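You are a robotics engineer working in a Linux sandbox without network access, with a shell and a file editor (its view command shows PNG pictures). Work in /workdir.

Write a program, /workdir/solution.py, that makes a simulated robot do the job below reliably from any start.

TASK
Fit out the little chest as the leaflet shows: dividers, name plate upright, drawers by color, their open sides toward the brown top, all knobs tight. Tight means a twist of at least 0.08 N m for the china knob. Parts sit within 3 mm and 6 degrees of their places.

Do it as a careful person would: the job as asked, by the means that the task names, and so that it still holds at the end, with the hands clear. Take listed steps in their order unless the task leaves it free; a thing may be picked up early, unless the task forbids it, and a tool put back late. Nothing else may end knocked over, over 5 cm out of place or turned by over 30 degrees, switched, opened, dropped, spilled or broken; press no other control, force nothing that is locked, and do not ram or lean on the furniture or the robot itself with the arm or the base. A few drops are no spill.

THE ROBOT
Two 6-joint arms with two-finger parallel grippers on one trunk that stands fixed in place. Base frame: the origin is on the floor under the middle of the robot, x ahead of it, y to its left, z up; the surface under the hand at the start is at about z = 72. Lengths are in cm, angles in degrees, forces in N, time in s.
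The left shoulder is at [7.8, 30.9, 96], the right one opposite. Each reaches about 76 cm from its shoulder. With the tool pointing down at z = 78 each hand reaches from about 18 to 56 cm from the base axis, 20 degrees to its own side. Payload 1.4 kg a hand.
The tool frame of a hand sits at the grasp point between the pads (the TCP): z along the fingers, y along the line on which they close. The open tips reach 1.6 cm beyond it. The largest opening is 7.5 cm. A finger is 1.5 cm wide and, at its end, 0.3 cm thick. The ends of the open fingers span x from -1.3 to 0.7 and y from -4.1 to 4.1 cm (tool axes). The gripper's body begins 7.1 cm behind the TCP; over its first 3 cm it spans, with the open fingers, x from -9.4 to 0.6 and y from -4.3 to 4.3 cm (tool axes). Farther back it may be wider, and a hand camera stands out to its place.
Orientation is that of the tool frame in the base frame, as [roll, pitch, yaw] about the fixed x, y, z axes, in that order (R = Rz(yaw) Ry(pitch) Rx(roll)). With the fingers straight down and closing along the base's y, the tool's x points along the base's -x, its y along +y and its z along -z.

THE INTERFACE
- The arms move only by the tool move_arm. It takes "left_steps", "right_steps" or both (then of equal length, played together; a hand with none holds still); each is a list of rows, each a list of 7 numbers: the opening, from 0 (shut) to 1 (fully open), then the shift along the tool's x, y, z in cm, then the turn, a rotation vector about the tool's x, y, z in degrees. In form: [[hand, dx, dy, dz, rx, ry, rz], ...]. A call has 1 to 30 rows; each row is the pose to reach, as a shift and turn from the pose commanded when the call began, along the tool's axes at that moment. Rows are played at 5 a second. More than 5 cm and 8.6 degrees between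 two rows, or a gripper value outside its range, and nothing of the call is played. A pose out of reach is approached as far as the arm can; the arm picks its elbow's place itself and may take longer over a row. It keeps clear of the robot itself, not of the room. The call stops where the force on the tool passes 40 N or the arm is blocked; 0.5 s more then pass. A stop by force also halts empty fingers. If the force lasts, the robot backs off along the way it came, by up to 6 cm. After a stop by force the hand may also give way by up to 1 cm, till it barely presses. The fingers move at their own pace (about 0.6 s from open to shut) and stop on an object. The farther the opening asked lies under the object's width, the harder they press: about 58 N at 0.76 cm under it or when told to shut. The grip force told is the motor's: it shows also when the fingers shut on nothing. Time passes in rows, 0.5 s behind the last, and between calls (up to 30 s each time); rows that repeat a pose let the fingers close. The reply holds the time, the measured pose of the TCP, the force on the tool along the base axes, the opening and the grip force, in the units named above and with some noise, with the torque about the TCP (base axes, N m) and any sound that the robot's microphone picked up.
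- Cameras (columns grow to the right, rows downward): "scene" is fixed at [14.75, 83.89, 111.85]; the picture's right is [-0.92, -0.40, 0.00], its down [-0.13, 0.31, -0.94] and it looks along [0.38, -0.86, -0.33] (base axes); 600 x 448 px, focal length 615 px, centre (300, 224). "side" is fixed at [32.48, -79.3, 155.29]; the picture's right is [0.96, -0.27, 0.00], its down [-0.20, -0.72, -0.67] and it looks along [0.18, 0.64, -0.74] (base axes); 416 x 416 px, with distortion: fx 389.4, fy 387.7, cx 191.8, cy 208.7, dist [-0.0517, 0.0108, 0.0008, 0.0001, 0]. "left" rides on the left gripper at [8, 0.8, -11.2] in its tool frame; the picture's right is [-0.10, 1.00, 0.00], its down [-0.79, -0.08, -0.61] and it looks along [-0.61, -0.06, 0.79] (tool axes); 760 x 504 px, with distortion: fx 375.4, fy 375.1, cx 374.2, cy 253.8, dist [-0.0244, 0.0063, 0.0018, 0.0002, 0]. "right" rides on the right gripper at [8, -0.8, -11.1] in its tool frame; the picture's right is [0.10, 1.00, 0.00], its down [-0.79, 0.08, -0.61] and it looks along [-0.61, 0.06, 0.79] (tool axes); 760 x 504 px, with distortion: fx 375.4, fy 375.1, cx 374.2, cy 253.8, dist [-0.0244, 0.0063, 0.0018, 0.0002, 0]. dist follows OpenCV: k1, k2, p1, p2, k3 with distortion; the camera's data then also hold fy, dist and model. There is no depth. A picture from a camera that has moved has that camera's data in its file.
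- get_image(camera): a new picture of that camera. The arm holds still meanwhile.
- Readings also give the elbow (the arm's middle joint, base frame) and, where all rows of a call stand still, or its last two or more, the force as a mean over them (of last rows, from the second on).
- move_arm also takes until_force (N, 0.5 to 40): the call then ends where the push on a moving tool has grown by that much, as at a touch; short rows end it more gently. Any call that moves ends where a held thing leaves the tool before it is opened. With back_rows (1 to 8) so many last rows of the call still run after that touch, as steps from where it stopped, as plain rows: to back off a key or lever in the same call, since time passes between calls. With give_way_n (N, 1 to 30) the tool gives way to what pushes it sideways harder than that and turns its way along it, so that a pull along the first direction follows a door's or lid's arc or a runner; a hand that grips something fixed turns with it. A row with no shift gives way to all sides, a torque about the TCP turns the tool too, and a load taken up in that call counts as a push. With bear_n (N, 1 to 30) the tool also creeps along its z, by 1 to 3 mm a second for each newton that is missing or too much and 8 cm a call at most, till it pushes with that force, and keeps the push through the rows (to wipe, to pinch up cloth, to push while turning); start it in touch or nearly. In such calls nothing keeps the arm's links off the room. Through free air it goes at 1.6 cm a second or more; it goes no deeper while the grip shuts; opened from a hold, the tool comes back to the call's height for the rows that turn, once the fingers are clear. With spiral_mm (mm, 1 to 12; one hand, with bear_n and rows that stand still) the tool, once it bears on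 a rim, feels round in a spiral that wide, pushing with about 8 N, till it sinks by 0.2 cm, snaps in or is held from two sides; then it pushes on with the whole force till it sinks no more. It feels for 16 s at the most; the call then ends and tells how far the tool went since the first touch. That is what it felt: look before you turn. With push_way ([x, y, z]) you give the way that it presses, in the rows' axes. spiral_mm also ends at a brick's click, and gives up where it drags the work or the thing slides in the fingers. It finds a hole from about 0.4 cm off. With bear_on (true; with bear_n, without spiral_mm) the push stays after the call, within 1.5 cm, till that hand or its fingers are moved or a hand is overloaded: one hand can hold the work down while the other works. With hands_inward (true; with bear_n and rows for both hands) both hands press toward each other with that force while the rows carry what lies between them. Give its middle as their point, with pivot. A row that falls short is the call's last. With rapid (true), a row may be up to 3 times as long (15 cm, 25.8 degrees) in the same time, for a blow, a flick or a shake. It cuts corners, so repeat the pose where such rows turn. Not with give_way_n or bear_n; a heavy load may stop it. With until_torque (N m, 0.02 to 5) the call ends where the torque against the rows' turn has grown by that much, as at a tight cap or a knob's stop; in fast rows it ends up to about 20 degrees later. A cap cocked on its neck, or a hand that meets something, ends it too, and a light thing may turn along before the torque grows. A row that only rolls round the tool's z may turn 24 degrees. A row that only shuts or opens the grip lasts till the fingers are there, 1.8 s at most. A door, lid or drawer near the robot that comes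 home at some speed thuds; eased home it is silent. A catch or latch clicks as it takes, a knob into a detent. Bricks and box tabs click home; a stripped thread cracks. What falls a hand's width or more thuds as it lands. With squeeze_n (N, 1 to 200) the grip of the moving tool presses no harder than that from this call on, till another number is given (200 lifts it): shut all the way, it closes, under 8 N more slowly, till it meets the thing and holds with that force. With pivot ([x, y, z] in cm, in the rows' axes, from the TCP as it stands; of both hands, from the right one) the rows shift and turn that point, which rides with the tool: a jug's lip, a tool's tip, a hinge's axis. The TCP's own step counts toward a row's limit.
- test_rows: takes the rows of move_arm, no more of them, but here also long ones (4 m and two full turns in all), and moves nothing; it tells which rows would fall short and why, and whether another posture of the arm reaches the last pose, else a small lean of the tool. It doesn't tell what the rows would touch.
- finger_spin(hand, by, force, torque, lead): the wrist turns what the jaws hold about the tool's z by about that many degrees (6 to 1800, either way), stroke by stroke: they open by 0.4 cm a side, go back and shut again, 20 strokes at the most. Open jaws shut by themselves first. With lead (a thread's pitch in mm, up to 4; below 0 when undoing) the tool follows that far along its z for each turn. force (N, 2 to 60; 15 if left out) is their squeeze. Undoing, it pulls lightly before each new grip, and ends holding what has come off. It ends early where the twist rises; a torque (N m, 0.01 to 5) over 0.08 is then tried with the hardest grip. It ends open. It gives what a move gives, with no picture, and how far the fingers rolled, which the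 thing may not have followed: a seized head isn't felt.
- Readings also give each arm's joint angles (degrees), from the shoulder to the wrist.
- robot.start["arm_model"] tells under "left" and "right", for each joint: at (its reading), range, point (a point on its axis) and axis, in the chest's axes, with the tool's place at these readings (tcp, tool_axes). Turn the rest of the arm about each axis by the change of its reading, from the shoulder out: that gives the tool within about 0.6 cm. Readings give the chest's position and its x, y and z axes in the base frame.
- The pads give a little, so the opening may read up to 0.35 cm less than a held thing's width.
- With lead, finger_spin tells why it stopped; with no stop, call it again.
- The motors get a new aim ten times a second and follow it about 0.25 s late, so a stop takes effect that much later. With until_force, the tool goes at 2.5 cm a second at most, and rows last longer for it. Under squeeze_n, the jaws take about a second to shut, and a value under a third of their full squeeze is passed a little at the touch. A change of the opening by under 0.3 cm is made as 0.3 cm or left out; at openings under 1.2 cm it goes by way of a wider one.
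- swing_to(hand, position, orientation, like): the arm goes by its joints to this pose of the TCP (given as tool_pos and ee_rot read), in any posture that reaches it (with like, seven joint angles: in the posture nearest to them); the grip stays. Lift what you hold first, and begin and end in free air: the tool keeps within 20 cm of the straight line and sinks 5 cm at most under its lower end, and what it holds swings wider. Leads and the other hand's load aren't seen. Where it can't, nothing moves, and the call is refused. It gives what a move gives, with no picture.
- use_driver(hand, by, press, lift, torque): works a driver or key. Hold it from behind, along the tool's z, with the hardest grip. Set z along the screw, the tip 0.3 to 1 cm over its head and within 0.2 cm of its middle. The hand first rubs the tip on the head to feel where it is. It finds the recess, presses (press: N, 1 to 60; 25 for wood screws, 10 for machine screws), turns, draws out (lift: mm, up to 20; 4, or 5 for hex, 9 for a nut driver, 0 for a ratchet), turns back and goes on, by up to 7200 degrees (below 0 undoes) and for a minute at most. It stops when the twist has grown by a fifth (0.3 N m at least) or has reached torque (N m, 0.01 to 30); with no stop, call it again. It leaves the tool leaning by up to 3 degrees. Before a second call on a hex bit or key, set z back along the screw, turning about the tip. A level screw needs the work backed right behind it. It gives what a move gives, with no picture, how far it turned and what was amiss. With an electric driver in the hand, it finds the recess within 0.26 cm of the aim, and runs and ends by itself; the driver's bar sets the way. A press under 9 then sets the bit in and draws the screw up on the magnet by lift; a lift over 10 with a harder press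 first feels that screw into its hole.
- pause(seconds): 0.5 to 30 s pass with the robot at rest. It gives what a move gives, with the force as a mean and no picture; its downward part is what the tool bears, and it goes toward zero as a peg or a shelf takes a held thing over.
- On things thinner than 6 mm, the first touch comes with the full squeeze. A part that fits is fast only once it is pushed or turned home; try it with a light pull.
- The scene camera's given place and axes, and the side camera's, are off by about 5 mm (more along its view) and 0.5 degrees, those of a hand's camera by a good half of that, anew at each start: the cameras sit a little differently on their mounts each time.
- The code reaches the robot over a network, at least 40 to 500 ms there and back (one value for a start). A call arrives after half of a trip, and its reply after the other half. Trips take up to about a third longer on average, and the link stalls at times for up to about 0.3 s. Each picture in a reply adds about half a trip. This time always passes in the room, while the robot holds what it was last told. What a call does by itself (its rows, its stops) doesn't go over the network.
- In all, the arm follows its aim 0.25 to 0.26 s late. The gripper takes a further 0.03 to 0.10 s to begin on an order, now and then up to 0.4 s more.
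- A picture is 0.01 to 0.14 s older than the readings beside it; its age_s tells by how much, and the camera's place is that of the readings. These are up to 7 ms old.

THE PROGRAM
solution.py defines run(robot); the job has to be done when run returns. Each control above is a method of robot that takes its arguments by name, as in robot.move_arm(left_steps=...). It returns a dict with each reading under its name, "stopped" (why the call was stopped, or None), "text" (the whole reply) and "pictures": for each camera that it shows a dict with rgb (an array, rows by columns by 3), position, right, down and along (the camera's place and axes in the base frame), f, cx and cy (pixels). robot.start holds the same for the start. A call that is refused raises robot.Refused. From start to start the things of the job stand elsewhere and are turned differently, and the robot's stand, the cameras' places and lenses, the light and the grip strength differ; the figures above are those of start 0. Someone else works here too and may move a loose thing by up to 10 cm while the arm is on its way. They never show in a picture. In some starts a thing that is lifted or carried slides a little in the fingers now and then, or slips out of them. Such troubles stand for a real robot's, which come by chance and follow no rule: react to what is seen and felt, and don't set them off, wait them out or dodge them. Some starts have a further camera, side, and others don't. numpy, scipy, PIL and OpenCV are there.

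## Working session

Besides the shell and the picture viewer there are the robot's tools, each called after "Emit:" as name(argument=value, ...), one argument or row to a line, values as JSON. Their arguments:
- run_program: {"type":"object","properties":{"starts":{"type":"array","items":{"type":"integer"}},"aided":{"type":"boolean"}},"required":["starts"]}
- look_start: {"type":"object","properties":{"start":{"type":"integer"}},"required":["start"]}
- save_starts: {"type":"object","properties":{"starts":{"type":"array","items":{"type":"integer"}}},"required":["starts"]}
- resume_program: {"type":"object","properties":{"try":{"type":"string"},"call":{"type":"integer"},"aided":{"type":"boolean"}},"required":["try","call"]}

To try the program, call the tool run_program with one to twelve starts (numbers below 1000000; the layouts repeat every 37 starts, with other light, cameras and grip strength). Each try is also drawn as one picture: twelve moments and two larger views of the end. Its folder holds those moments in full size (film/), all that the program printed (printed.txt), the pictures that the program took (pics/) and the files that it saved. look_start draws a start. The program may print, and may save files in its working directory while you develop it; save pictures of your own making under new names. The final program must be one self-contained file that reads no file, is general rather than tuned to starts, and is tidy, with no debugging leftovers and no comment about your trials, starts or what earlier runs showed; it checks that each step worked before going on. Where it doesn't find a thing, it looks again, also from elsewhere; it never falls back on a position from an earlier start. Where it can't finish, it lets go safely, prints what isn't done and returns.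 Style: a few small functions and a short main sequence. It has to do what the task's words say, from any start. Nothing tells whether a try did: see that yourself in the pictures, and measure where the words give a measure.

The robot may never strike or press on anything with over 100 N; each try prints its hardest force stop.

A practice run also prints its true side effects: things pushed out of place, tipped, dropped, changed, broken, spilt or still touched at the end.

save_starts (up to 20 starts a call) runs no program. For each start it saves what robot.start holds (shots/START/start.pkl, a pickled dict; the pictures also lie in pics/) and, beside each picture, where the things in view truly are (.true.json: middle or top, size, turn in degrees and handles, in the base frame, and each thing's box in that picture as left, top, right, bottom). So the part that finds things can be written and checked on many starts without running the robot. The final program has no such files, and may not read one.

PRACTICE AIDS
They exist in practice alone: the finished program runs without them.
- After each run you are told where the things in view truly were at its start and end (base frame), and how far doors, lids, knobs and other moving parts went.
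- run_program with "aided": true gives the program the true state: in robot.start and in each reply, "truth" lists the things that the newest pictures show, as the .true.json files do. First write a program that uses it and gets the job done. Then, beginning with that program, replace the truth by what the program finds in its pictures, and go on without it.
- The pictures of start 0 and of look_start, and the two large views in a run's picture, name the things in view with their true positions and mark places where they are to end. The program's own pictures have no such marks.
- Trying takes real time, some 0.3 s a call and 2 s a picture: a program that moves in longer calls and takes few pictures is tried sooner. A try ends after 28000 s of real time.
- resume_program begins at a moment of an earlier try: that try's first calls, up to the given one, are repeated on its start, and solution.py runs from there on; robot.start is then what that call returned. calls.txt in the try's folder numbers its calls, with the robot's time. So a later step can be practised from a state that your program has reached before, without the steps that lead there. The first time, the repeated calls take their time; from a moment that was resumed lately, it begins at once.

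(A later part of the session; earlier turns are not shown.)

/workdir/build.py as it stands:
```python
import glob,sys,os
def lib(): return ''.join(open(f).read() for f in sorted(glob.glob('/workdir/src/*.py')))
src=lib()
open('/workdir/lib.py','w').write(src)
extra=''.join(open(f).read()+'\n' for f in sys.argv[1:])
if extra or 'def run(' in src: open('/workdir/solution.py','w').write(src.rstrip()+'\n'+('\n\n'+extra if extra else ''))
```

```bash
cd /workdir && cat src/80_handle* src/85_fit* src/90_main*
```

```text
# ---------------------------------------------------------------- taking and setting down

SNUG = np.array([0.2, 0.05, 0.2, 0.8 * DEG, 1.2 * DEG, 0.5 * DEG])


class Hold:
    """A part in a hand. `inner` is its pose in the tool's axes, `seat` its goal in the chest's.
    `drift` tells how the soft arm gives way sideways as it presses the part down."""

    def __init__(self, bench, part, move):
        self.bench, self.part, self.move, self.arm = bench, part, move, move.arm
        self.seat = invert(bench.chest.pose) @ move.goal
        planned = invert(move.grip.pose) if part.kind.rails else invert(move.tool) @ move.part
        off = to_twist(invert(self.arm.tool) @ part.pose @ invert(planned))
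        self.inner = self.grasped = from_twist(off * [1, 0, 1, 0, 1, 0]) @ planned
        self.drift = np.zeros(3)

    @property
    def lost(self):
        return self.arm.gap < max(self.move.grip.width - 1.2, 0.15)

    def tools(self, poses):
        return poses @ invert(self.inner)

    def at(self, offsets):
        """The tool poses that hold the part at these offsets from its seat."""
        return self.tools(self.bench.chest.pose @ self.seat @ offsets)

    @property
    def offset(self):
        return invert(self.bench.chest.pose @ self.seat) @ self.arm.tool @ self.inner

    def fit(self, view, inners, anchor=None, spread=SNUG):
        tool = self.arm.tool
        fits = [fit_shape(self.part.kind.shape, tool @ inner, view, spread, (6, 4, 3, 2), axes=tool @ PADS,
                          anchor=None if anchor is None else tool @ anchor) for inner in inners]
        return max(fits, key=lambda fit: fit.evidence)

    def fit_slid(self, view):
        """The best fit among all ways in which the part may have slid between the pads."""
        x, z, pitch = grid(np.arange(-3, 4) * 0.3, [-0.3, 0.1, 0.5, 0.9], np.arange(-24, 25, 6) * DEG)
        return self.fit(view, PADS @ shift(x, 0, z) @ turn("y", pitch) @ invert(PADS) @ self.grasped)

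    def see_part(self, view):
        """Updates the part's pose in the hand. It may have shifted there, or lined up with leaning pads."""
        if self.lost:
            raise Trouble("it has slipped out")
        spread = SNUG * [1, 1, 1, 1, 0.2 if self.part.kind.rails else 1, 1]
        lean = to_twist(invert(self.move.grip.pose) @ invert(self.grasped))[3]
        shifts = shift(*grid([-0.5, -0.25, 0, 0.25, 0.5], [0], [0, 0.4]))
        fit = self.fit(view, [self.inner, *shifts @ self.grasped], self.grasped, spread)
        if abs(lean) > 3 * DEG:
            lined_up = self.fit(view, PADS @ turn("x", lean * np.array([0.5, 1])) @ invert(PADS) @ self.grasped)
            if lined_up.quality > fit.quality:
                fit, self.grasped = lined_up, invert(self.arm.tool) @ lined_up.pose
        if fit.quality > 0.6:
            self.inner = invert(self.arm.tool) @ fit.pose
        self.part.pose = self.arm.tool @ self.inner

    def see_from_side(self):
        """The hand's own camera sees a divider edge-on, so the other hand's tells how it is tilted."""
        other = next(arm for arm in self.bench.arms if arm is not self.arm)
        travel(self.bench, self.arm, pointing_down(36, 4 * self.arm.side, 89, 0, 10 * DEG))
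        other.opening = 0.0
        other.swing(pointing_down(35, 15 * other.side, 97, -70 * other.side * DEG, 40 * DEG))
        fit = self.fit_slid(other.look())
        inner = invert(self.arm.tool) @ fit.pose
        change = to_twist(invert(self.grasped) @ inner)
        if fit.quality > DOUBTFUL and (abs(change[4]) > 1.2 * DEG or norm(change[:3]) > 0.6):
            self.inner = self.grasped = inner

    def look(self, hovering=True):
        """Looks at the chest and, unless that hides it, at the part in the hand."""
        view = self.arm.look()
        self.part.pose = self.arm.tool @ self.inner
        if hovering:
            self.see_part(view)
        see_chest(self.bench, view)
        if self.part.kind is KNOBS and hovering:
            self.seat[:3, 3] = place(invert(self.bench.chest.pose) @ see_front(self, view).pose, (0, 0, 5.2))
        return view

    def hover(self, offset):
        """Brings the part to an offset from its seat, by sight."""
        for wobble in (False, True):
            self.arm.line(self.at(offset), wobble=wobble)
            self.look()

    def feel(self, offsets):
        """Feels for the seat by way of the offsets, aiming against the drift that earlier tries had."""
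        self.arm.shake(self.at(shift(*-self.drift) @ offsets))
        self.look(hovering=False)
        self.drift = np.clip(self.drift + [*0.7 * (self.offset - offsets[-1])[:2, 3], 0.07], -0.4, 0.4)

    def sink(self, *heights):
        """Lowers the part to these heights over its seat, one by one. Tells whether it followed."""
        for height in heights:
            self.arm.shake(self.at(shift(z=np.linspace(self.offset[2, 3], height, 9))))
            if self.offset[2, 3] > height + 0.9:
                return False
        return True

    def let_go(self, margin=0.6):
        self.part.pose = self.arm.tool @ self.inner
        self.arm.set_gap(self.move.grip.width + 2 * margin, rows=4)
        self.bench.hold = None
        self.arm.line(self.arm.tool @ shift(z=-5), step=1.5)


def sight_again(bench, part, view, radius):
    """Updates the pose of a part that the hand is nearing."""
    if part is bench.chest:
        return see_chest(bench, view)
    covers = bench.covers(part)
    fits = [fit_upright(part.shape, pose, view, (0.8, 0.15, 4 if part.kind.rails else 1.5, 4), covers)
            for pose in (part.pose, scan(part.shape, part.pose, view, radius, covers)[1])]
    fit = max(fits, key=lambda fit: fit.evidence)
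    quality = fit.quality * paint_match(part.kind, fit.pose, [view], covers)
    old, new = place(part.pose, part.kind.spot), place(fit.pose, part.kind.spot)
    if quality > (0.33 if norm(new - old) < 0.7 else DOUBTFUL):
        part.pose = standing(*new, yaw_of(fit.pose @ invert(part.pose))) @ shift(*-old) @ part.pose
    elif quality < 0.25 and view.shows(carry(part.pose, part.shape.points), covers).mean() > 0.7:
        raise Trouble("it isn't where it was")


def grasp(bench, part, move):
    """Closes the fingers on a part, with two looks on the way down."""
    arm, grip = move.arm, invert(move.part) @ move.tool
    part.pose = move.part
    rise(arm)
    arm.reset_aim()
    arm.opening = min((move.grip.width + 2 * MARGIN) / FULL_GAP, 1)
    travel(bench, arm, move.tool @ shift(z=-6))
    sight_again(bench, part, arm.look(), 2)
    if norm((part.pose - move.part)[:3, 3]) > 2.5:
        raise Trouble("it has been moved")
    arm.line(part.pose @ grip @ shift(z=-3))
    sight_again(bench, part, arm.look(), 1)
    arm.shake(part.pose @ grip @ shift(z=np.interp(np.arange(16), [0, 9], [-2.7, 0.1])))
    arm.failed.append(move.tool)
    if norm((arm.tool - part.pose @ grip)[:3, 3]) > 1.2:
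        raise Trouble("the fingers met something")
    arm.set_gap(0, rows=5, squeeze_n=200)
    if not -0.45 < arm.gap - move.grip.width < (0.5 if move.final and not part.kind.rails else 1.2) or arm.gap < 0.15:
        raise Trouble("the fingers didn't close on it")
    arm.failed.pop()


def pick_up(bench, part, move):
    grasp(bench, part, move)
    if part.kind.rails and bench.level(part.middle) == BOARD:
        bench.parts.append(Part(Kind("rails", part.kind.rails), part.pose))
    arm, hold = move.arm, Hold(bench, part, move)
    bench.hold = hold
    arm.line(shift(z=2.5) @ arm.tool, step=1)
    rise(arm)
    hold.see_part(arm.look())
    return hold


def set_down(hold, stand):
    arm = hold.arm
    if hold.part.kind.rails:
        hold.see_from_side()
    travel(hold.bench, arm, hold.tools(shift(z=3) @ stand))
    hold.see_part(arm.look())
    arm.shake(hold.tools(shift(z=np.interp(np.arange(16), [0, 9], [2.7, 0.05])) @ stand))
    hold.let_go(MARGIN)


def put_aside(hold):
    """Sets a part down where the hand can do that most easily."""
    bench, arm, part = hold.bench, hold.arm, hold.part
    arm.line(shift(z=3) @ arm.tool)
    stands = free_stands(bench, part, ())
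    costs = hold_costs(bench, part, stands)[:, bench.arms.index(arm), part.kind.grips.index(hold.move.grip), 0, 0]
    if np.isfinite(costs).any():
        set_down(hold, stands[(costs + lean_of(stands)).argmin()])


def recover(bench):
    """After trouble: sets down what a hand still holds, takes the hands up and looks where the chest is."""
    hold, bench.hold = bench.hold, None
    if hold and hold.lost:
        hold.part.pose = settled(bench, hold.part.kind, hold.arm.tool @ hold.inner)
    for arm in bench.arms:
        with contextlib.suppress(Trouble):
            if hold and hold.arm is arm and not hold.lost:
                put_aside(hold)
        with contextlib.suppress(Trouble):
            if arm.tool[2, 3] < TRAVEL - 1.5:
                arm.set_gap(arm.gap + 1.5)
                arm.line(arm.tool @ shift(z=-3))
                rise(arm)
        arm.reset_aim()
    with contextlib.suppress(Trouble):
        see_chest(bench, view_of(bench, bench.chest.middle))


def drag_chest(bench, move):
    arm = move.arm
    grasp(bench, bench.chest, move)
    way = blend(bench.chest.pose, move.goal, np.linspace(0, 1, 13)[1:])
    arm.play(arm.spaced(arm.solve(way @ move.grip.pose), 1.2))
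    arm.shake(np.tile(move.goal @ move.grip.pose, (10, 1, 1)))
    bench.move_chest(arm.tool @ invert(move.grip.pose))
    arm.set_gap(move.grip.width + 2 * MARGIN, rows=4)
    arm.line(arm.tool @ shift(z=-5))
    see_chest(bench, view_of(bench, bench.chest.middle))


def bring_chest(bench, jobs):
    """Drags the chest to where both arms can work on it, after moving aside what is in the way."""
    tried = []
    for _ in range(7):
        try:
            move = plan_drag(bench, jobs, tried)
            if move is None:
                return
            way = blend(move.part, move.goal, np.linspace(0, 1, 7))
            blocking = [part for part, blocks in in_the_way(bench, way[None]).items() if blocks[0]]
            for part in blocking:
                tried.append(part)
                part = locate(bench, part.kind, part)
                aside = plan_move(bench, part, move.goal @ dict(jobs)[part.kind], way)
                set_down(pick_up(bench, part, aside), aside.goal)
            if not blocking:
                drag_chest(bench, move)
        except Trouble as trouble:
            print("Moving the chest:", trouble)
            recover(bench)


# ---------------------------------------------------------------- fitting

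THREAD = 0.7
TIGHT = 0.12
SQUEEZE = 20
KNOB_GAP = 4.6
ROLL_END = 106 * DEG


def spiral(rows, radius, heights):
    """Offsets that wind outward and back to the middle, at heights given for parts of the way."""
    parts = np.linspace(0, 1, rows)
    radii = radius * np.interp(parts, [0, 0.25, 0.8, 1], [0, 0.3, 1, 0])
    angles = 0.75 * np.arange(rows)
    return shift(radii * np.cos(angles), radii * np.sin(angles), np.interp(parts, *zip(*heights)))


def slide_divider(hold):
    """Sets the near end into its groove, then lowers the far end and slides the divider down."""
    arm, half = hold.arm, hold.part.kind.shape.bounds[1, 0]
    rows = np.arange(22)

    def near_end(x, y, z, raised, yaw=0):
        return shift(x - half, y, RIM - FLOOR + z) @ turn("z", yaw) @ turn("y", -raised / half / 2) @ shift(half)

    for attempt in range(6):
        if attempt % 2 == 0:
            hold.see_from_side()
            travel(hold.bench, arm, hold.at(near_end(0, 0, 3.5, 1.5)))
        hold.hover(near_end(0, 0, 1.4, 1.5))
        feeling = 0.25 * np.sin(rows * 2 * np.pi / 9) * (rows < 18)
        hold.feel(near_end(0, feeling, np.interp(rows, [0, 3, 7, 16, 21], [0.9, 0.2, -0.3, -0.6, -1.1]), 1.5))
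        _, across, height = place(hold.offset, (-half, 0, 0))
        if height < RIM - FLOOR - 0.4 and abs(across) < 0.14:
            raised = np.interp(rows, [0, 2, 21], [1.5, 1, -0.45])
            arm.shake(hold.at(near_end(-0.2, 0, -1.1, raised, 0.1 / half * np.sin(rows * 2 * np.pi / 7))))
            hold.look(hovering=False)
            if hold.sink(2.4, 1.2, -0.2):
                return
        arm.line(shift(z=RIM - FLOOR + 1.5 - place(hold.offset, (-half, 0, 0))[2]) @ arm.tool, step=1)
    raise Trouble("it doesn't enter the grooves")


def lower_into(hold, entry, offsets, enough):
    """Hovers over the seat and feels the way down by the offsets, till the part has gone in far enough."""
    travel(hold.bench, hold.arm, hold.at(shift(z=entry + 3.5)))
    for _ in range(5):
        hold.hover(shift(z=entry + 1.6))
        hold.feel(offsets)
        if enough(hold):
            return
        hold.arm.line(shift(z=entry + 1.5 - hold.offset[2, 3]) @ hold.arm.tool, step=1)
    raise Trouble("it doesn't go in")


def slide_drawer(hold):
    """The fingers let go above the other drawers, and it slides down the rest of the way."""
    offsets = spiral(22, 0.2, [(0, 5.3), (0.15, 4.6), (0.35, 3.9), (0.8, 3.6), (1, 3.1)])
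    lower_into(hold, 4.3, offsets, lambda hold: hold.offset[2, 3] < 3.8)
    hold.arm.shake(hold.at(shift(z=np.linspace(3.0, 1.0, 10))))


def pin_plate(hold):
    offsets = spiral(44, 0.25, [(0, 1.7), (0.07, 1.0), (0.25, 0.2), (0.8, -0.1), (1, -0.6)])
    twists = turn("z", 1.5 * DEG * np.sin(np.arange(44) * 2 * np.pi / 11) * (np.arange(44) < 38))
    lower_into(hold, 0.75, offsets @ twists, lambda hold: hold.offset[2, 3] < 0.4)


def drawer_under(bench, seat):
    return min((part for part in bench.fitted() if part.kind in DRAWERS), key=lambda part: norm((part.seat - seat)[:2, 3]))


def see_front(hold, view):
    """Fits the front of the drawer under a knob's seat."""
    drawer = drawer_under(hold.bench, hold.seat)
    spread = np.array([0.15, 0.15, 0.05, 0.3 * DEG, 0.3 * DEG, 2 * DEG])
    return fit_shape(FRONT, drawer.pose, view, spread, (4, 3, 2), hold.bench.covers(drawer, hold.bench.chest))


def caught_stud(hold):
    """Tries the knob with a light pull: on its stud, it takes the drawer along."""
    if hold.offset[2, 3] > 1.4:
        return False
    hold.arm.shake(hold.at(shift(z=np.interp(np.arange(11), [0, 6], [1, 2.7]))))
    view = hold.look(hovering=False)
    lift = height_in_chest(hold.bench, drawer_under(hold.bench, hold.seat), view)
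    return lift > max(0.8, hold.offset[2, 3] - THREAD - 0.5)


def start_knob(hold):
    """Sets the knob on its stud, with the wrist wound back, and gives it a first turn."""
    hold.seat = hold.seat @ turn("z", yaws_for(hold.arm, hold.at, -ROLL_END))
    lower_into(hold, 1.0, shift(0.1) @ spiral(44, 0.35, [(0, 2), (0.07, 1.3), (0.25, 0.5), (1, 0.35)]), caught_stud)
    hold.bench.hold = None
    with contextlib.suppress(Trouble):
        hold.arm.shake(hold.at(shift(z=np.linspace(2.2, 0, 9))))
        turn_knob(hold.arm, hold.at, SQUEEZE)


def yaws_for(arm, tools_at, rolls):
    """The turns about a knob at which the wrist has these rolls. `tools_at` gives tool poses for offsets from it."""
    yaws = np.arange(-180, 180) * DEG
    all_rolls = arm.solve(tools_at(turn("z", yaws)))[:, 5]
    order = np.argsort(all_rolls)
    return np.interp(rolls, all_rolls[order], np.unwrap(yaws[order]))


def rolled(arm, tools_at, end, height):
    """Joint angles that turn the hand about a knob till the wrist has rolled to an end."""
    return arm.solve(tools_at(standing(0, 0, height, yaws_for(arm, tools_at, np.linspace(arm.aim[5], end, 40)))))


def turn_knob(arm, tools_at, squeeze):
    """One stroke of the wrist. Tells whether the twist has stopped it."""
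    path = arm.spaced(rolled(arm, tools_at, ROLL_END, -0.4), 2.0, 7.5)[:30]
    return "torque" in (arm.send(path, until_torque=TIGHT, squeeze_n=squeeze) or "")


def regrip(bench, arm, tools_at, squeeze):
    """Winds the open hand back above a knob and closes it on the knob. Tells whether that is there."""
    arm.play(arm.spaced(rolled(arm, tools_at, -ROLL_END, 2.6), 1.2, 18), rapid=True)
    see_chest(bench, arm.look())
    arm.shake(tools_at(standing(0, 0, np.interp(np.arange(12), [0, 6], [2.4, 0.15]), yaws_for(arm, tools_at, -ROLL_END))))
    arm.set_gap(0, rows=2, squeeze_n=squeeze)
    return 1.9 < arm.gap < 2.6


def tighten_knob(bench, knob):
    """Turns a knob stroke by stroke, till the twist has stopped a stroke and then stops a fresh grip at once."""
    def tools_at(offsets):
        return knob.pose @ offsets @ KNOBS.grips[0].pose

    costs = np.minimum(fitting_costs(bench, knob, knob.pose[None])[0].min((1, 2)), 12)
    arm = bench.arms[np.argmin(costs + [norm(arm.tool[:3, 3] - knob.middle) / 2 for arm in bench.arms])]
    arm.opening = KNOB_GAP / FULL_GAP
    if norm(arm.tool[:2, 3] - knob.middle[:2]) > 3:
        travel(bench, arm, tools_at(standing(0, 0, 4, yaws_for(arm, tools_at, -ROLL_END))))
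    stopped, misses = False, 0
    for stroke in range(20):
        squeeze = SQUEEZE + 2 * max(stroke - 13, 0)
        misses = 0 if regrip(bench, arm, tools_at, squeeze) else misses + 1
        stopped_before, stopped = stopped, not misses and turn_knob(arm, tools_at, squeeze)
        arm.set_gap(KNOB_GAP, rows=2)
        if stopped_before and stopped and arm.aim[5] < 45 * DEG - ROLL_END:
            return arm.line(shift(z=5) @ arm.tool, step=1.5)
        if misses == 3:
            knob.seat = None
            raise Trouble("it isn't on its stud")
    raise Trouble("it doesn't get tight")


def height_in_chest(bench, part, view):
    """How far above its seat a view shows a fitted part. That is not a number if the part doesn't show."""
    shape = FRONT if part.kind in DRAWERS else part.kind.shape
    spread = np.array([0.12, 0.12, 0.2, 1.5 * DEG, 1.5 * DEG, 2 * DEG])
    fits = [fit_shape(shape, part.pose @ shift(z=z), view, spread, (5, 3, 2), bench.covers(part))
            for z in np.arange(0, 4.6, 0.3)]
    fit = max(fits, key=lambda fit: fit.evidence + 0.05 * fit.count * (fit is fits[0]))
    return place(invert(part.pose) @ fit.pose, shape.middle)[2] - shape.middle[2] if fit.quality > 0.45 else np.nan


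def press_home(bench, part):
    """Presses a part down with the shut fingertips, beside its middle."""
    top = place(part.pose, (1.5, 0, part.shape.boxes[0, 1, 2] if part.kind in DRAWERS else part.shape.bounds[1, 2]))
    tools = pointing_down(*top, np.arange(0, 360, 15) * DEG, 11 * DEG) @ shift(z=-1.6)
    costs = np.array([reach_costs(arm, tools, 4) for arm in bench.arms])
    which, way = np.unravel_index(costs.argmin(), costs.shape)
    arm, tool = bench.arms[which], tools[way]
    arm.opening = 0.0
    travel(bench, arm, shift(z=5) @ tool)
    arm.shake(shift(z=np.linspace(4.5, -1.2, 18)) @ tool)
    arm.line(shift(z=6) @ tool)


def check_home(bench, part):
    """Looks whether a fitted part is home, from elsewhere if it doesn't seem so, and then presses it.
    If that doesn't help, it counts as loose again."""
    above = [arm for arm in bench.arms if norm(arm.tool[:2, 3] - part.middle[:2]) < 9]
    for attempt in range(5):
        if attempt in (2, 4):
            press_home(bench, part)
        view = above.pop().look() if above else view_of(bench, part.middle)
        see_chest(bench, view)
        if height_in_chest(bench, part, view) < 0.4 + 0.05 * attempt:
            return
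    part.seat = None
    raise Trouble("it isn't home")


# ---------------------------------------------------------------- the job

@dataclass
class Step:
    """A step of the leaflet: its jobs, which are pairs of a kind and a seat, how a part is put in, and what ends it."""
    jobs: list
    insert: Callable
    finish: Callable = check_home


CELLS = [shift(x * CELL_X, y * CELL_Y / 2) for y in (1, -1) for x in (-1, 0, 1)]
STEPS = [Step([(LONG, shift(z=FLOOR))], slide_divider),
         Step([(SHORT, standing(x * CELL_X / 2, 0, FLOOR, 90 * DEG)) for x in (-1, 1)], slide_divider),
         Step([(NAME_PLATE, shift(0, 6.85, RIM))], pin_plate),
         Step([(kind, shift(z=0.95) @ cell) for kind, cell in zip(DRAWERS, CELLS)], slide_drawer),
         Step([(KNOBS, shift(z=6.15) @ cell) for cell in CELLS], start_knob, tighten_knob)]


def open_jobs(bench, steps=STEPS):
    done = [part.seat for part in bench.fitted() if part.done] if bench else []
    return [(kind, seat) for step in steps for kind, seat in step.jobs if not any(seat is one for one in done)]


def take_stock(arms):
    for arm in arms:
        arm.swing(rest_pose(arm))
    chest, views = calibrate(arms)
    bench = Bench(arms, chest, find_boards(views))
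    for kind in KINDS:
        find_parts(bench, kind, views)
    return bench


def fit_part(bench, kind, seat, insert):
    """Brings a part of the kind to its seat, by way of the table if it must be turned or change hands."""
    part = None
    for _ in range(6):
        part = locate(bench, kind, part)
        move = plan_move(bench, part, bench.chest.pose @ seat)
        hold = pick_up(bench, part, move)
        if move.final:
            insert(hold)
            hold.let_go()
            part.seat, part.pose = seat, bench.chest.pose @ seat
            return part
        set_down(hold, move.goal)
    raise Trouble("it doesn't come to lie so that it can be fitted")


def do_step(bench, step):
    """Tries the step's jobs in turn till all are done."""
    for _ in range(6):
        if not any(part.kind in DRAWERS for part in bench.fitted()):
            bring_chest(bench, open_jobs(bench))
        for kind, seat in open_jobs(bench, [step]):
            try:
                seated = [part for part in bench.fitted() if part.seat is seat]
                part = seated[0] if seated else fit_part(bench, kind, seat, step.insert)
                step.finish(bench, part)
                part.done = True
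            except (Trouble, ValueError) as trouble:
                print(f"{kind.name}: {trouble}")
                recover(bench)
        if not open_jobs(bench, [step]):
            return
    raise Trouble("a step can't be finished")


def run(robot):
    arms, bench = [Arm(robot, "right"), Arm(robot, "left")], None
    try:
        bench = take_stock(arms)
        for step in STEPS:
            do_step(bench, step)
    except (Trouble, ValueError) as trouble:
        print("Stopped:", trouble)
    for arm in arms:
        with contextlib.suppress(Trouble):
            park(arm)
    missing = [kind.name for kind, _ in open_jobs(bench)]
    print("Not done: " + ", ".join(missing) if missing else "The chest is fitted out.")
```

```bash
cd /workdir && python build.py dev_log.py && timeout 500 python p1c.py "[49,63]" 2>&1 | tail -20
```

```text
49 DRAG L [34.7  8.7] y44 w4 lon:R sho:R sho:R nam:R red:L yel:L/s110>R/s43>R gre:L pin:L tea:L gre:L/s43>L kno:R/s11 kno:R/s148/l-8>R/s90>R/s42>L/s11 kno:L/s11 kno:R/s11 kno:L/s11 kno:R/s11>L/s11 48s
63 DRAG R [35.5  4.4] y-9 w15 lon:R sho:R sho:R nam:R/s15/l8>L red:L yel:L gre:L pin:L tea:L gre:L kno:L/s11 kno:L/s11 kno:R/s30>L/s11 kno:R/s11 kno:R/s11 kno:L/s33/l-8>L/s11 54s
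```

```bash
cd /workdir && cat src/00_head* src/30_arm* src/55_bench* src/60_find* src/75_look*
```

```text
"""Fits out the little color chest: dividers, name plate, drawers and knobs.

Lengths are in cm and angles in radians; a pose is a 4 x 4 matrix in the base frame.
"""
import contextlib
import copy
import itertools
from collections.abc import Callable
from dataclasses import dataclass
from functools import cache

import cv2
import numpy as np
from scipy.optimize import least_squares
from scipy.spatial import ConvexHull
from scipy.spatial.transform import Rotation

DEG = np.pi / 180
TABLE = 72.0
BOARD = 72.9


class Trouble(Exception):
    """A step didn't work."""


# ---------------------------------------------------------------- an arm

FULL_GAP = 7.5
USUAL_ERRORS = np.r_[np.array([0, 0, -0.5, 0.5, 0, 0, 0.017, 0.031, 0.065]) * DEG, 0.3, 0, 0, 0, -1 * DEG]
ERROR_SPREAD = np.r_[np.array([0.6, 1.2, 1.3, 3.5, 1.5, 3, 0.02, 0.02, 0.03]) * DEG, 1.4, 0.6, 0.6, [0.5 * DEG] * 2]
WOBBLE = np.outer([(-1) ** (row // 2) * (2.2 - 0.22 * (row // 2)) for row in range(18)],
                  JOINT_FRICTION * [1, 1, -1, 1, 1, 1])


def true_joints(joints, errors):
    """The joints' true angles, given their readings and the arm's errors."""
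    bent = joints + errors[:6]
    bent[..., 1:4] += joint_levers(joints) * errors[6:9]
    return bent


def stand_error(side, errors):
    return arm_base(side) @ from_twist([*errors[9:], 0]) @ invert(arm_base(side))


def true_pose(joints, side, errors):
    return stand_error(side, errors) @ forward(true_joints(joints, errors), side)


def read_pose(reply, name):
    pose = shift(*reply[name + "_tool_pos"])
    pose[:3, :3] = Rotation.from_euler("xyz", reply[name + "_ee_rot"], degrees=True).as_matrix()
    return pose


def read_camera(picture):
    pose = shift(*picture["position"])
    pose[:3, :3] = Rotation.from_matrix(np.c_[picture["right"], picture["down"], picture["along"]]).as_matrix()
    return pose


class Arm:
    """One arm with its camera. All poses are true ones: the readings are corrected by `errors`, which
    holds the joints' offsets, their sag, and the shift and lean of the arm's base.
    `failed` lists the tool poses that have led to trouble."""

    def __init__(self, robot, name):
        self.robot, self.name = robot, name
        self.side = 1 if name == "left" else -1
        self.errors = USUAL_ERRORS
        self.opening = 1.0
        self.white = 0.0
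        self.failed = []
        self.take_reply(robot.start)
        self.aim = self.joints
        self.read_mount = invert(read_pose(robot.start, name)) @ read_camera(robot.start["pictures"][name])
        self.mount = self.read_mount

    def take_reply(self, reply):
        self.reply = reply
        self.joints = backward(read_pose(reply, self.name), self.side)
        self.gap = reply[self.name + "_finger_gap"]

    @property
    def tool(self):
        return true_pose(self.joints, self.side, self.errors)

    def solve(self, poses):
        """The readings at which the tool truly has these poses."""
        wanted = backward(invert(stand_error(self.side, self.errors)) @ poses, self.side)
        joints = wanted - self.errors[:6]
        return joints + wanted - true_joints(joints, self.errors)

    def room(self, poses):
        """How far the poses are from the joints' ends and from a stretched elbow."""
        return np.minimum(joint_room(self.solve(poses)), (backward(poses, self.side)[..., 2] - JOINT_LOW[2]) / 2)

    def rows(self, path):
        steps = to_twist(invert(forward(self.aim, self.side)) @ forward(path, self.side))
        return np.c_[np.full(len(path), self.opening), steps[:, :3], steps[:, 3:] / DEG].tolist()

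    def send(self, path, **options):
        """Plays joint angles in one call, a row each, and tells why it was stopped, if it was."""
        try:
            self.take_reply(self.robot.move_arm(**{self.name + "_steps": self.rows(path)}, **options))
        except self.robot.Refused as refusal:
            return str(refusal)
        lost = norm((forward(path[-1], self.side) - forward(self.joints, self.side))[:3, 3]) > 4
        stopped = self.reply["stopped"] or ("the arm fell short" if lost else None)
        self.aim = self.joints if stopped else path[-1]
        return stopped

    def play(self, path, **options):
        for part in np.array_split(path, len(path) // 23 + 1):
            stopped = self.send(part, **options)
            if stopped:
                self.failed.append(true_pose(path[-1], self.side, self.errors))
                raise Trouble(stopped)

    def reset_aim(self):
        """Rows count from the pose commanded last. This commands a known one."""
        pose = forward(self.joints, self.side)
        angles = Rotation.from_matrix(pose[:3, :3]).as_euler("xyz", degrees=True).tolist()
        with contextlib.suppress(self.robot.Refused):
            reply = self.robot.swing_to(hand=self.name, position=pose[:3, 3].tolist(), orientation=angles,
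                                        like=self.reply[self.name + "_joint angles"])
            self.aim = self.joints
            self.take_reply(reply)

    def spaced(self, path, step, degrees=7):
        """Rows from the aim through the path, at most a step in cm and so many degrees apart."""
        path = np.vstack([self.aim, path])
        poses = forward(path, self.side)
        moves = to_twist(invert(poses[:-1]) @ poses[1:])
        way = np.r_[0, np.cumsum(np.maximum(norm(moves[:, :3]) / step, norm(moves[:, 3:]) / (degrees * DEG)) + 1e-6)]
        marks = np.linspace(0, way[-1], int(way[-1]) + 2)[1:]
        return np.stack([np.interp(marks, way, column) for column in path.T], -1)

    def line(self, pose, step=2.0, wobble=False):
        """Moves straight to a pose, as far as that is in reach. A dying wobble frees the joints of their friction."""
        path = self.solve(blend(true_pose(self.aim, self.side, self.errors), pose, np.linspace(0, 1, 13)[1:]))
        path = np.vstack([self.aim, path[joint_room(path) > -1.5 * DEG]])
        if wobble:
            self.play(np.vstack([self.spaced(path, step), path[-1] + WOBBLE, path[-1]]))
            self.aim = (self.aim + self.joints) / 2
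        else:
            self.play(self.spaced(path, step))

    def shake(self, poses):
        """Passes the poses with a tremble that keeps the joints from sticking. After a hard touch it goes on gently."""
        rows = np.arange(len(poses))[:, None]
        waves = np.clip(1.5 * np.sin(2 * np.pi * rows / [4, 6, 6, 6, 5, 4.5] + 0.4), -1, 1) * [1, 1, -1, 1, 1, 1]
        path = self.solve(poses) + 1.3 * JOINT_FRICTION * waves * np.minimum(rows[::-1] / 4, 1)
        try:
            self.play(np.vstack([self.spaced(path[:1], 3.0), path[1:]]))
        except Trouble as trouble:
            if "force" not in str(trouble):
                raise
            self.line(poses[-1], step=0.2)

    def swing(self, pose):
        """Goes by the joints to a pose, no lower on the way than at the lower end and clear of the arm's base."""
        path = self.aim + np.outer(np.linspace(0, 1, 21), self.solve(pose) - self.aim)
        poses = forward(path, self.side)
        sunk = np.maximum(poses[[0, -1], 2, 3].min() - poses[:, 2, 3], 0)
        out = norm((place(poses, (10, 0, -12)) - arm_base(self.side)[:3, 3])[:, :2])
        near = np.maximum(min(12, out[0], out[-1]) - out, 0)
        moved = backward(shift(near * np.cos(path[:, 0]), near * np.sin(path[:, 0]), sunk) @ poses, self.side)
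        self.play(self.spaced(np.where((joint_room(moved) > 0)[:, None], moved, path)[1:], 4.0))

    def set_gap(self, gap, rows=3, **options):
        self.opening = min(gap / FULL_GAP, 1.0)
        self.play(np.tile(self.aim, (rows, 1)), **options)

    def look(self, masked=True):
        picture = self.robot.get_image(camera=self.name)["pictures"][self.name]
        self.joints = backward(read_camera(picture) @ invert(self.read_mount), self.side)
        view = View(picture, self.tool @ self.mount, self.white)
        view.arm, view.joints = self, self.joints
        if masked:
            view.mask_gripper(self.tool, self.gap)
        return view


# ---------------------------------------------------------------- what stands on the table

BOARD_HALF = np.array([14, 11])


def off_board(board, points):
    """How far outside a board the points lie."""
    return (abs((points[..., :2] - board[:2, 3]) @ board[:2, :2]) - BOARD_HALF).max(-1)


class Bench:
    """The arms, and all that is known to be on the table."""

    def __init__(self, arms, chest, boards):
        self.arms, self.boards = arms, boards
        self.chest = Part(FRAME, chest)
        self.parts = [self.chest]
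        self.hold = None
        self.chance = np.random.default_rng(0)
        corners = np.array(rectangle(-BOARD_HALF[0], BOARD_HALF[0], -BOARD_HALF[1], BOARD_HALF[1], 0))
        self.outline = ConvexHull(carry(np.array(boards), corners).reshape(-1, 3)[:, :2]).equations

    def known(self, kind):
        return [part for part in self.parts if part.kind is kind]

    def loose(self, kind):
        return [part for part in self.known(kind) if part.seat is None]

    def fitted(self):
        return [part for part in self.parts if part.seat is not None]

    def move_chest(self, pose):
        self.chest.pose = pose
        for part in self.fitted():
            part.pose = pose @ part.seat

    def covers(self, *but):
        return [(part.pose, part.shape.boxes) for part in self.parts if part not in but]

    def off_boards(self, points):
        return np.min([off_board(board, points) for board in self.boards], 0)

    def level(self, points):
        return np.where(self.off_boards(points) < 0, BOARD, TABLE)

    def beyond(self, points):
        """How far the points lie outside the ground that the two boards span."""
        return (points[..., :2] @ self.outline[:, :2].T + self.outline[:, 2]).max(-1)

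    def clearance(self, points, *but):
        """How far the points are from the things on the table, up to 3 cm."""
        room = np.full(points.shape[:-1], 3.0)
        for part in self.parts:
            if part not in but:
                near = outside(part.middle + np.outer([-1, 1], [part.shape.radius + 3] * 3), points) < 0
                local = carry(invert(part.pose), points[near])
                room[near] = np.minimum(room[near], outside(part.shape.bounds, local))
        return room


# ---------------------------------------------------------------- finding things

STEP = 0.5
MAP_X, MAP_Y = np.meshgrid(np.arange(5, 85, STEP), np.arange(-70, 80, STEP), indexing="ij")
BOARD_PAINT = (0.1, 0.09, 0.25)
CLEAR, DOUBTFUL = 0.68, 0.5


def mosaics(views, paint, heights):
    """Maps of how like the paint the views show each place, at each of the heights."""
    points = np.stack(np.broadcast_arrays(MAP_X, MAP_Y, np.reshape(heights, (-1, 1, 1))), -1).astype(np.float32)
    sums = np.zeros(points.shape[:-1] + (2,), np.float32)
    for view in views:
        nearness = (1 + np.square(points - view.eye).sum(-1, keepdims=True) / 30 ** 2) ** -3
        sums += nearness * view.sample(np.dstack([view.likeness(paint), view.free]), view.project(points))
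    return sums[..., 0] / (sums[..., 1] + 0.005)


def find_boards(views):
    """The poses of the two boards on which the parts were laid out."""
    wood = np.minimum(2 * mosaics(views, BOARD_PAINT, BOARD)[0], 1)
    around = np.stack(np.meshgrid(*[np.arange(-22, 22.1, STEP)] * 2, indexing="ij"), -1)
    yaws = np.arange(180) * DEG
    outlines = [off_board(turn("z", yaw), around) for yaw in yaws]
    scores = np.array([cv2.filter2D(wood, -1, -np.sin(out.clip(-3, 3) * np.pi / 3)) for out in outlines])
    boards = []
    for _ in range(2):
        way, *cell = np.unravel_index(scores.argmax(), scores.shape)
        boards.append(standing(MAP_X[*cell], MAP_Y[*cell], TABLE, yaws[way]))
        scores[:, np.hypot(MAP_X - MAP_X[*cell], MAP_Y - MAP_Y[*cell]) < 22] = 0
    return boards


def paint_spots(bench, kind, views):
    """Points at which the views agree in showing the kind's paint, the clearest first."""
    heights = TABLE + np.array([1.5, 2.7, 4.2, 5.7])
    maps = np.array([cv2.GaussianBlur(one, (0, 0), min(kind.shape.radius, 4) * 0.3 / STEP)
                     for one in mosaics(views, kind.paint, heights)])
    best = maps.max(0)
    best -= cv2.blur(best, (int(4 * kind.shape.radius / STEP),) * 2)
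    best *= np.clip((14 - bench.beyond(np.dstack([MAP_X, MAP_Y]))) / 10, 0, 1)
    peaks = (best == cv2.dilate(best, np.ones((5, 5)))) & (best > 0.02)
    return np.c_[MAP_X[peaks], MAP_Y[peaks], heights[maps.argmax(0)[peaks]]][np.argsort(-best[peaks])]


def best_views(views, point, radius, covers, count=4):
    """The views that show most of what lies around the point, and from nearest."""
    around = point + min(radius, 4) * np.array(circle(0, 0, 0, 1, 8) + [(0, 0, 0)] * 4)
    merits = np.array([(view.shows(around, covers).mean() - 0.5) / norm(view.eye - point) ** 2 for view in views])
    return [views[index] for index in np.argsort(-merits)[:count] if merits[index] > 0]


def fit_upright(shape, pose, view, spread, covers, **options):
    """A fit whose spread is given in the room's axes: sideways, in height, in lean and in turn."""
    spread = np.array(spread)[[0, 0, 1, 2, 2, 3]] * [1, 1, 1, DEG, DEG, DEG]
    return fit_shape(shape, pose, view, spread, covers=covers, axes=shift(*place(pose, shape.middle)), **options)


def merge_fits(shape, fits, views, prior):
    """One pose from a fit in each view: the mean turn, where the lines of sight meet."""
    weights = np.array([max(fit.quality - 0.5, 0.01) ** 2 for fit in fits])
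    middles = [place(fit.pose, shape.middle) for fit in fits]
    sights = [unit(middle - view.eye) for middle, view in zip(middles, views)]
    across = [weight * (np.eye(3) - 0.98 * np.outer(sight, sight)) for weight, sight in zip(weights, sights)]
    pull = np.diag([0, 0, 0.03 * weights.sum()])
    middle = np.linalg.solve(sum(across) + pull, sum(map(np.dot, across, middles)) + pull @ place(prior, shape.middle))
    pose = shift(*middle)
    pose[:3, :3] = Rotation.from_matrix([fit.pose[:3, :3] for fit in fits]).mean(weights).as_matrix()
    return pose @ shift(*-shape.middle)


def paint_match(kind, pose, views, covers):
    """How well the views show the kind's paint on the first box of its shape, from 0 to 1."""
    low, high = kind.shape.boxes[0]
    cube = np.c_[*grid(*[np.linspace(0, 1, 2 + round(size / 0.5)) for size in high - low])]
    skin = carry(pose, low + (high - low) * cube[(cube % 1 == 0).sum(1) == 1])
    tones = np.vstack([view.tones_at(skin)[view.shows(skin, [*covers, (pose, kind.shape.boxes)])] for view in views])
    return np.exp(-(norm((np.median(tones, 0) - kind.paint) / PAINT_SPREAD) / 5.5) ** 4) if len(tones) else 0.0


def fit_in_views(kind, pose, views, covers):
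    """Fits a part to all the views at once. Wrong paint lowers the quality."""
    shape = kind.resting
    for spread in ((0.7, 0.4, 6, 6), (0.4, 0.3, 4, 4)):
        pose = merge_fits(shape, [fit_upright(shape, pose, view, spread, covers) for view in views], views, pose)
    fits = [fit_upright(shape, pose, view, (0.2, 0.15, 1.5, 1.5), covers, reaches=(4, 3, 2)) for view in views]
    counts = np.array([fit.count for fit in fits]) + 1e-6
    quality = np.average([fit.quality for fit in fits], weights=counts) * paint_match(kind, pose, views, covers)
    return Fit(pose, quality * min(counts.sum() / 30 / shape.radius, 1), counts.sum(), sum(fit.strain for fit in fits))


def recognize(bench, kind, spot, views, guesses=()):
    """The best fit of the kind near a spot, in whichever way it rests there."""
    covers, shape = bench.covers(), kind.resting
    poses = [shift(*spot[:2] - place(rest, kind.spot)[:2], bench.level(spot)) @ rest for rest in kind.rests]
    firsts = list(guesses)
    for view in views[:2]:
        scans = sorted((scan(shape, pose, view, shape.radius * 0.7, covers) for pose in poses), key=lambda one: -one[0])
        fits = [fit_upright(shape, pose, view, (1, 0.4, 8, 8), covers) for _, pose in scans[:8]]
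        firsts += [fit.pose for fit in sorted(fits, key=lambda fit: -fit.evidence)[:3]]
    fits = [fit_in_views(kind, pose, views, covers) for pose in firsts]
    leans = lean_of(np.array(kind.rests))
    fits = [fit for fit in fits if vacant(bench, place(fit.pose, shape.middle))
            and abs(lean_of(fit.pose) - leans).min() < 14 * DEG]
    return max(fits, key=lambda fit: fit.evidence, default=Fit(poses[0], 0.0, 0))


def vacant(bench, point):
    """Whether no known thing stands at the point."""
    return bench.clearance(np.array([[*point[:2], bench.level(point) + 1.5]]))[0] > 0.1


def find_parts(bench, kind, views):
    """Adds the missing parts of a kind to the bench, as far as the views show them."""
    doubtful = []
    for spot in paint_spots(bench, kind, views)[:30]:
        while len(bench.known(kind)) < kind.count and vacant(bench, spot):
            fit = recognize(bench, kind, spot, best_views(views, spot, kind.shape.radius, bench.covers()))
            if fit.quality < CLEAR + 0.05:
                doubtful += [fit] if fit.quality > DOUBTFUL else []
                break
            bench.parts.append(Part(kind, fit.pose))
    for fit in sorted(doubtful, key=lambda fit: -fit.evidence):
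        if len(bench.known(kind)) < kind.count and vacant(bench, place(fit.pose, kind.shape.middle)):
            bench.parts.append(Part(kind, fit.pose))


def open_side_vote(view, pose, covers):
    """Above 0 if the view shows that a drawer is open toward its y: the walls' edges are brighter than the inside."""
    eye = place(invert(pose), view.eye)
    side = np.sign(eye[1])
    facing = side * unit(eye - [0, 2.2 * side, 2.5])[1]
    rim, inside = (carry(pose, np.r_[np.c_[*grid([-x, x], [2.2 * side], np.linspace(0.8, 3.6, 15))],
                                     np.c_[*grid(np.linspace(-1.8, 1.8, 15), [2.2 * side], [z])]])
                   for x, z in ((2.33, 0.2), (1.85, 0.75)))
    seen = view.shows(rim, [*covers, (pose, DRAWER.boxes)]) & view.shows(inside, covers)
    steps = (view.tones_at(rim) - view.tones_at(inside))[seen, 0]
    return side * np.clip((steps - 0.085).sum() / len(rim) / 0.04, -2, 2) * np.clip((facing - 0.2) / 0.25, 0, 1)


@cache
def word_pattern():
    drawn = cv2.putText(np.zeros((60, 260), np.uint8), "COLORS", (10, 45), cv2.FONT_HERSHEY_TRIPLEX, 1.5, 255, 3)
    x, y, width, height = cv2.boundingRect(drawn)
    word = np.float32(drawn[y - 8:y + height + 8, x:x + width])
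    word = cv2.GaussianBlur(cv2.resize(word, (64, 16), interpolation=cv2.INTER_AREA), (0, 0), 0.8)
    return word - word.mean(1, keepdims=True)


def word_vote(view, pose, covers):
    """Above 0 if the view shows that the plate's word stands upright toward its y."""
    y, x = grid(np.arange(11.5, -12, -1) * 0.05, np.arange(-37.5, 38) * 0.05)
    points = carry(pose, np.c_[x, y, np.ones_like(x)])
    seen = view.tones_at(points)[:, 0].reshape(24, 76)
    seen = seen - seen.mean(1, keepdims=True)
    upright, reverse = (cv2.matchTemplate(one.copy(), word_pattern(), cv2.TM_CCOEFF_NORMED).max()
                        for one in (seen, seen[::-1, ::-1]))
    return 5 * (upright - reverse) * view.shows(points, covers).mean()


def direction_vote(kind, pose, views, covers):
    """Above 0 if the part has this pose, below 0 if it is turned round. Some kinds are the same both ways."""
    vote = {DRAWER: open_side_vote, PLATE: word_vote}.get(kind.shape)
    if vote is None:
        return np.inf
    return sum(vote(view, fit_upright(kind.shape, pose, view, (0.3, 0.2, 2, 2), covers).pose, covers) for view in views)


# ---------------------------------------------------------------- moving about and looking

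TRAVEL = 87.5
CHEST_SPREAD = np.array([0.6, 0.6, 0.12, 0.3 * DEG, 0.3 * DEG, 1.5 * DEG])


def overhead(arm, pose):
    """The pose at the height for travel, drawn in toward the arm's base as far as the reach demands."""
    inward = unit((arm_base(arm.side) - pose)[:3, 3] * [1, 1, 0])
    poses = shift(*np.outer(np.arange(10), inward).T) @ shift(z=max(TRAVEL - pose[2, 3], 0)) @ pose
    return poses[np.minimum(arm.room(poses), 5 * DEG).argmax()]


def rise(arm):
    if arm.tool[2, 3] < TRAVEL - 1.5:
        arm.line(overhead(arm, arm.tool), step=2.5)


def park(arm):
    if norm((arm.tool - rest_pose(arm))[:3, 3]) > 4:
        rise(arm)
        arm.swing(rest_pose(arm))


def travel(bench, arm, pose):
    """Takes the arm to a pose over the top of all things, with the other arm out of the way."""
    for other in bench.arms:
        if other is not arm:
            park(other)
    rise(arm)
    arm.swing(overhead(arm, pose))
    if pose[2, 3] < TRAVEL:
        arm.line(pose, step=2.5)


def view_options(bench, arm, target, points, *but):
    """Tool poses that show the points round a target, their costs, and the ways from the target to the camera."""
    yaws, pitches, tilts = np.arange(-180, 180, 15) * DEG, np.array([-10, 5, 20, 32]) * DEG, np.array([-20, 0, 20]) * DEG
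    poses = np.vstack([viewing_poses(arm, target, distance, yaws, pitches, tilts) for distance in (22, 26, 32)])
    costs = reach_costs(arm, poses, 0) + penalty(poses[:, 2, 3], 83, 84.5)
    poses, costs = poses[np.isfinite(costs)], costs[np.isfinite(costs)]
    eyes = place(poses, arm.mount[:3, 3])
    hidden = 1 - np.mean([uncovered(eyes, point, bench.covers(*but)) for point in points], 0)
    costs += crowding_costs(bench, poses, 0) + 8 * hidden + (norm(eyes - target) - 22) / 4
    return poses, costs + bench.chance.uniform(0, 1, len(costs)), unit(eyes - target)


def look_closely(bench, part):
    """Two views of a part from nearby and from different sides, of which one faces a broad side."""
    points = carry(part.pose, (part.shape.corners + part.shape.middle) / 2)
    choices = []
    for arm in bench.arms:
        poses, costs, ways = view_options(bench, arm, part.middle, points, part)
        facing = 12 * np.maximum(0.6 - abs(ways @ part.pose[:3, 1]), 0)
        alike = 12 * np.maximum(0.65 - norm(ways[:, None] - ways), 0)
        rolls = arm.solve(poses)[:, 5]
        pairs = (costs + facing)[:, None] + costs + alike + 0.5 * abs(rolls[:, None] - rolls)
        if pairs.size:
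            away = norm((arm.tool - part.pose)[:2, 3]) / 30
            choices.append((pairs.min() + away, arm, poses[list(np.unravel_index(pairs.argmin(), pairs.shape))]))
    if not choices:
        return []
    _, arm, poses = min(choices, key=lambda choice: choice[0])
    return [view_from(bench, arm, pose) for pose in poses]


def view_from(bench, arm, pose):
    rise(arm)
    arm.opening = 0.0
    travel(bench, arm, pose)
    return arm.look()


def view_of(bench, target):
    """A view of a point from wherever that is easiest."""
    options = [(arm, *view_options(bench, arm, target, [target + [0, 0, 4]])[:2]) for arm in bench.arms]
    arm, poses, costs = min(options, key=lambda one: one[2].min(initial=np.inf) + norm(one[0].tool[:3, 3] - target) / 15)
    if not len(poses):
        raise Trouble("no hand can look there")
    return view_from(bench, arm, poses[costs.argmin()])


def search(bench, kind, near):
    """Looks over the table, the ground near a point first, till a loose part of the kind shows."""
    targets = np.c_[*grid(np.arange(22, 72, 11), np.arange(-55, 65, 13), [TABLE + 2])]
    targets = targets[bench.beyond(targets) < 7]
    views = []
    for some in np.array_split(targets[np.argsort(norm(targets - near))], len(targets) // 4):
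        for target in some[np.argsort(some[:, 1])]:
            with contextlib.suppress(Trouble):
                views.append(view_of(bench, target))
        find_parts(bench, kind, views[-12:])
        if bench.loose(kind):
            return
    raise Trouble("it isn't in sight")


def settled(bench, kind, pose):
    """The pose, made level where the part stands upright, and with its lowest point on the ground."""
    off = bench.off_boards(carry(pose, kind.shape.corners))
    even = off.min() > 0.5 or off.max() < -0.5
    if lean_of(pose) < (14 if even or kind.rails or kind is KNOBS else 4) * DEG:
        pose = standing(*place(pose, kind.spot), yaw_of(pose)) @ shift(*-np.array(kind.spot))
    elif kind is KNOBS:
        pose = pose @ turn("z", np.arctan2(pose[2, 1], pose[2, 0]))
    lowest = carry(pose, kind.shape.points)[:, 2].min()
    level = BOARD if (off.max() < 0 if even else lowest > (TABLE + BOARD) / 2) else TABLE
    return shift(z=level - lowest) @ pose


def locate(bench, kind, part=None):
    """Makes sure from nearby where a loose part of the kind is and which way round. If it is gone, searches it."""
    near = bench.chest.middle
    for attempt in range(5):
        if not bench.loose(kind):
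            search(bench, kind, near)
        if part not in bench.parts:
            part = min(bench.loose(kind), key=lambda one: norm(one.middle - near) + 20 * one.tries)
        part.tries += 1
        views, near = look_closely(bench, part), part.middle
        bench.parts.remove(part)
        fit = recognize(bench, kind, place(part.pose, kind.spot), views, [part.pose] if views else [])
        vote = direction_vote(kind, fit.pose, views, bench.covers())
        expected = norm(place(fit.pose, kind.shape.middle) - near) < 1
        if fit.quality > CLEAR - 0.07 * expected - 0.03 * attempt and abs(vote) > 1.1 - 0.15 * attempt:
            part.pose = settled(bench, kind, fit.pose @ turn("z", np.pi * (vote < 0)))
            bench.parts.append(part)
            return part
        find_parts(bench, kind, views)
    raise Trouble("it can't be made out")


def see_chest(bench, view):
    """Updates the chest's pose from a view, also if it has been moved. The parts in it, which have some play,
    only guide the fit. As it has many like edges side by side, the fit is tried again from steps aside."""
    whole = filled(CHEST, [(part.seat, part.kind.shape) for part in bench.fitted()])
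    covers = bench.covers(bench.chest, *bench.fitted())

    def best_of(poses, fits):
        levels = standing(poses[:, 0, 3], poses[:, 1, 3], TABLE, yaw_of(poses))
        fits += [fit_shape(whole, pose, view, CHEST_SPREAD, (9, 5, 3), covers, axes=pose @ shift(z=RIM)) for pose in levels]
        return max(fits, key=lambda fit: fit.evidence - 4 * fit.strain)

    def climb(fit):
        steps = np.arange(-4.5, 5)
        for _ in range(3):
            first = fit.pose
            for aside in (shift(x=0.27 * steps), shift(y=0.27 * steps), turn("z", steps[::3] * DEG)):
                fit = best_of(fit.pose @ aside, [fit])
            if norm((fit.pose - first)[:3, 3]) < 0.2:
                break
        return fit

    rough = climb(best_of(bench.chest.pose[None], []))
    if rough.quality < 0.6:
        turns = bench.chest.pose @ turn("z", np.arange(-60, 61, 3) * DEG)
        scans = sorted((scan(whole, pose, view, 11, covers) for pose in turns), key=lambda found: -found[0])
        rough = climb(best_of(np.array([pose for _, pose in scans[:5]]), [rough]))
    fit = fit_shape(hidden_by(whole, CHEST), rough.pose, view, CHEST_SPREAD / [15, 15, 2, 1, 1, 3], (3, 2), covers)
    if fit.quality < 0.45:
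        raise Trouble("the chest isn't where it was")
    bench.move_chest(fit.pose)
    return fit.quality
```

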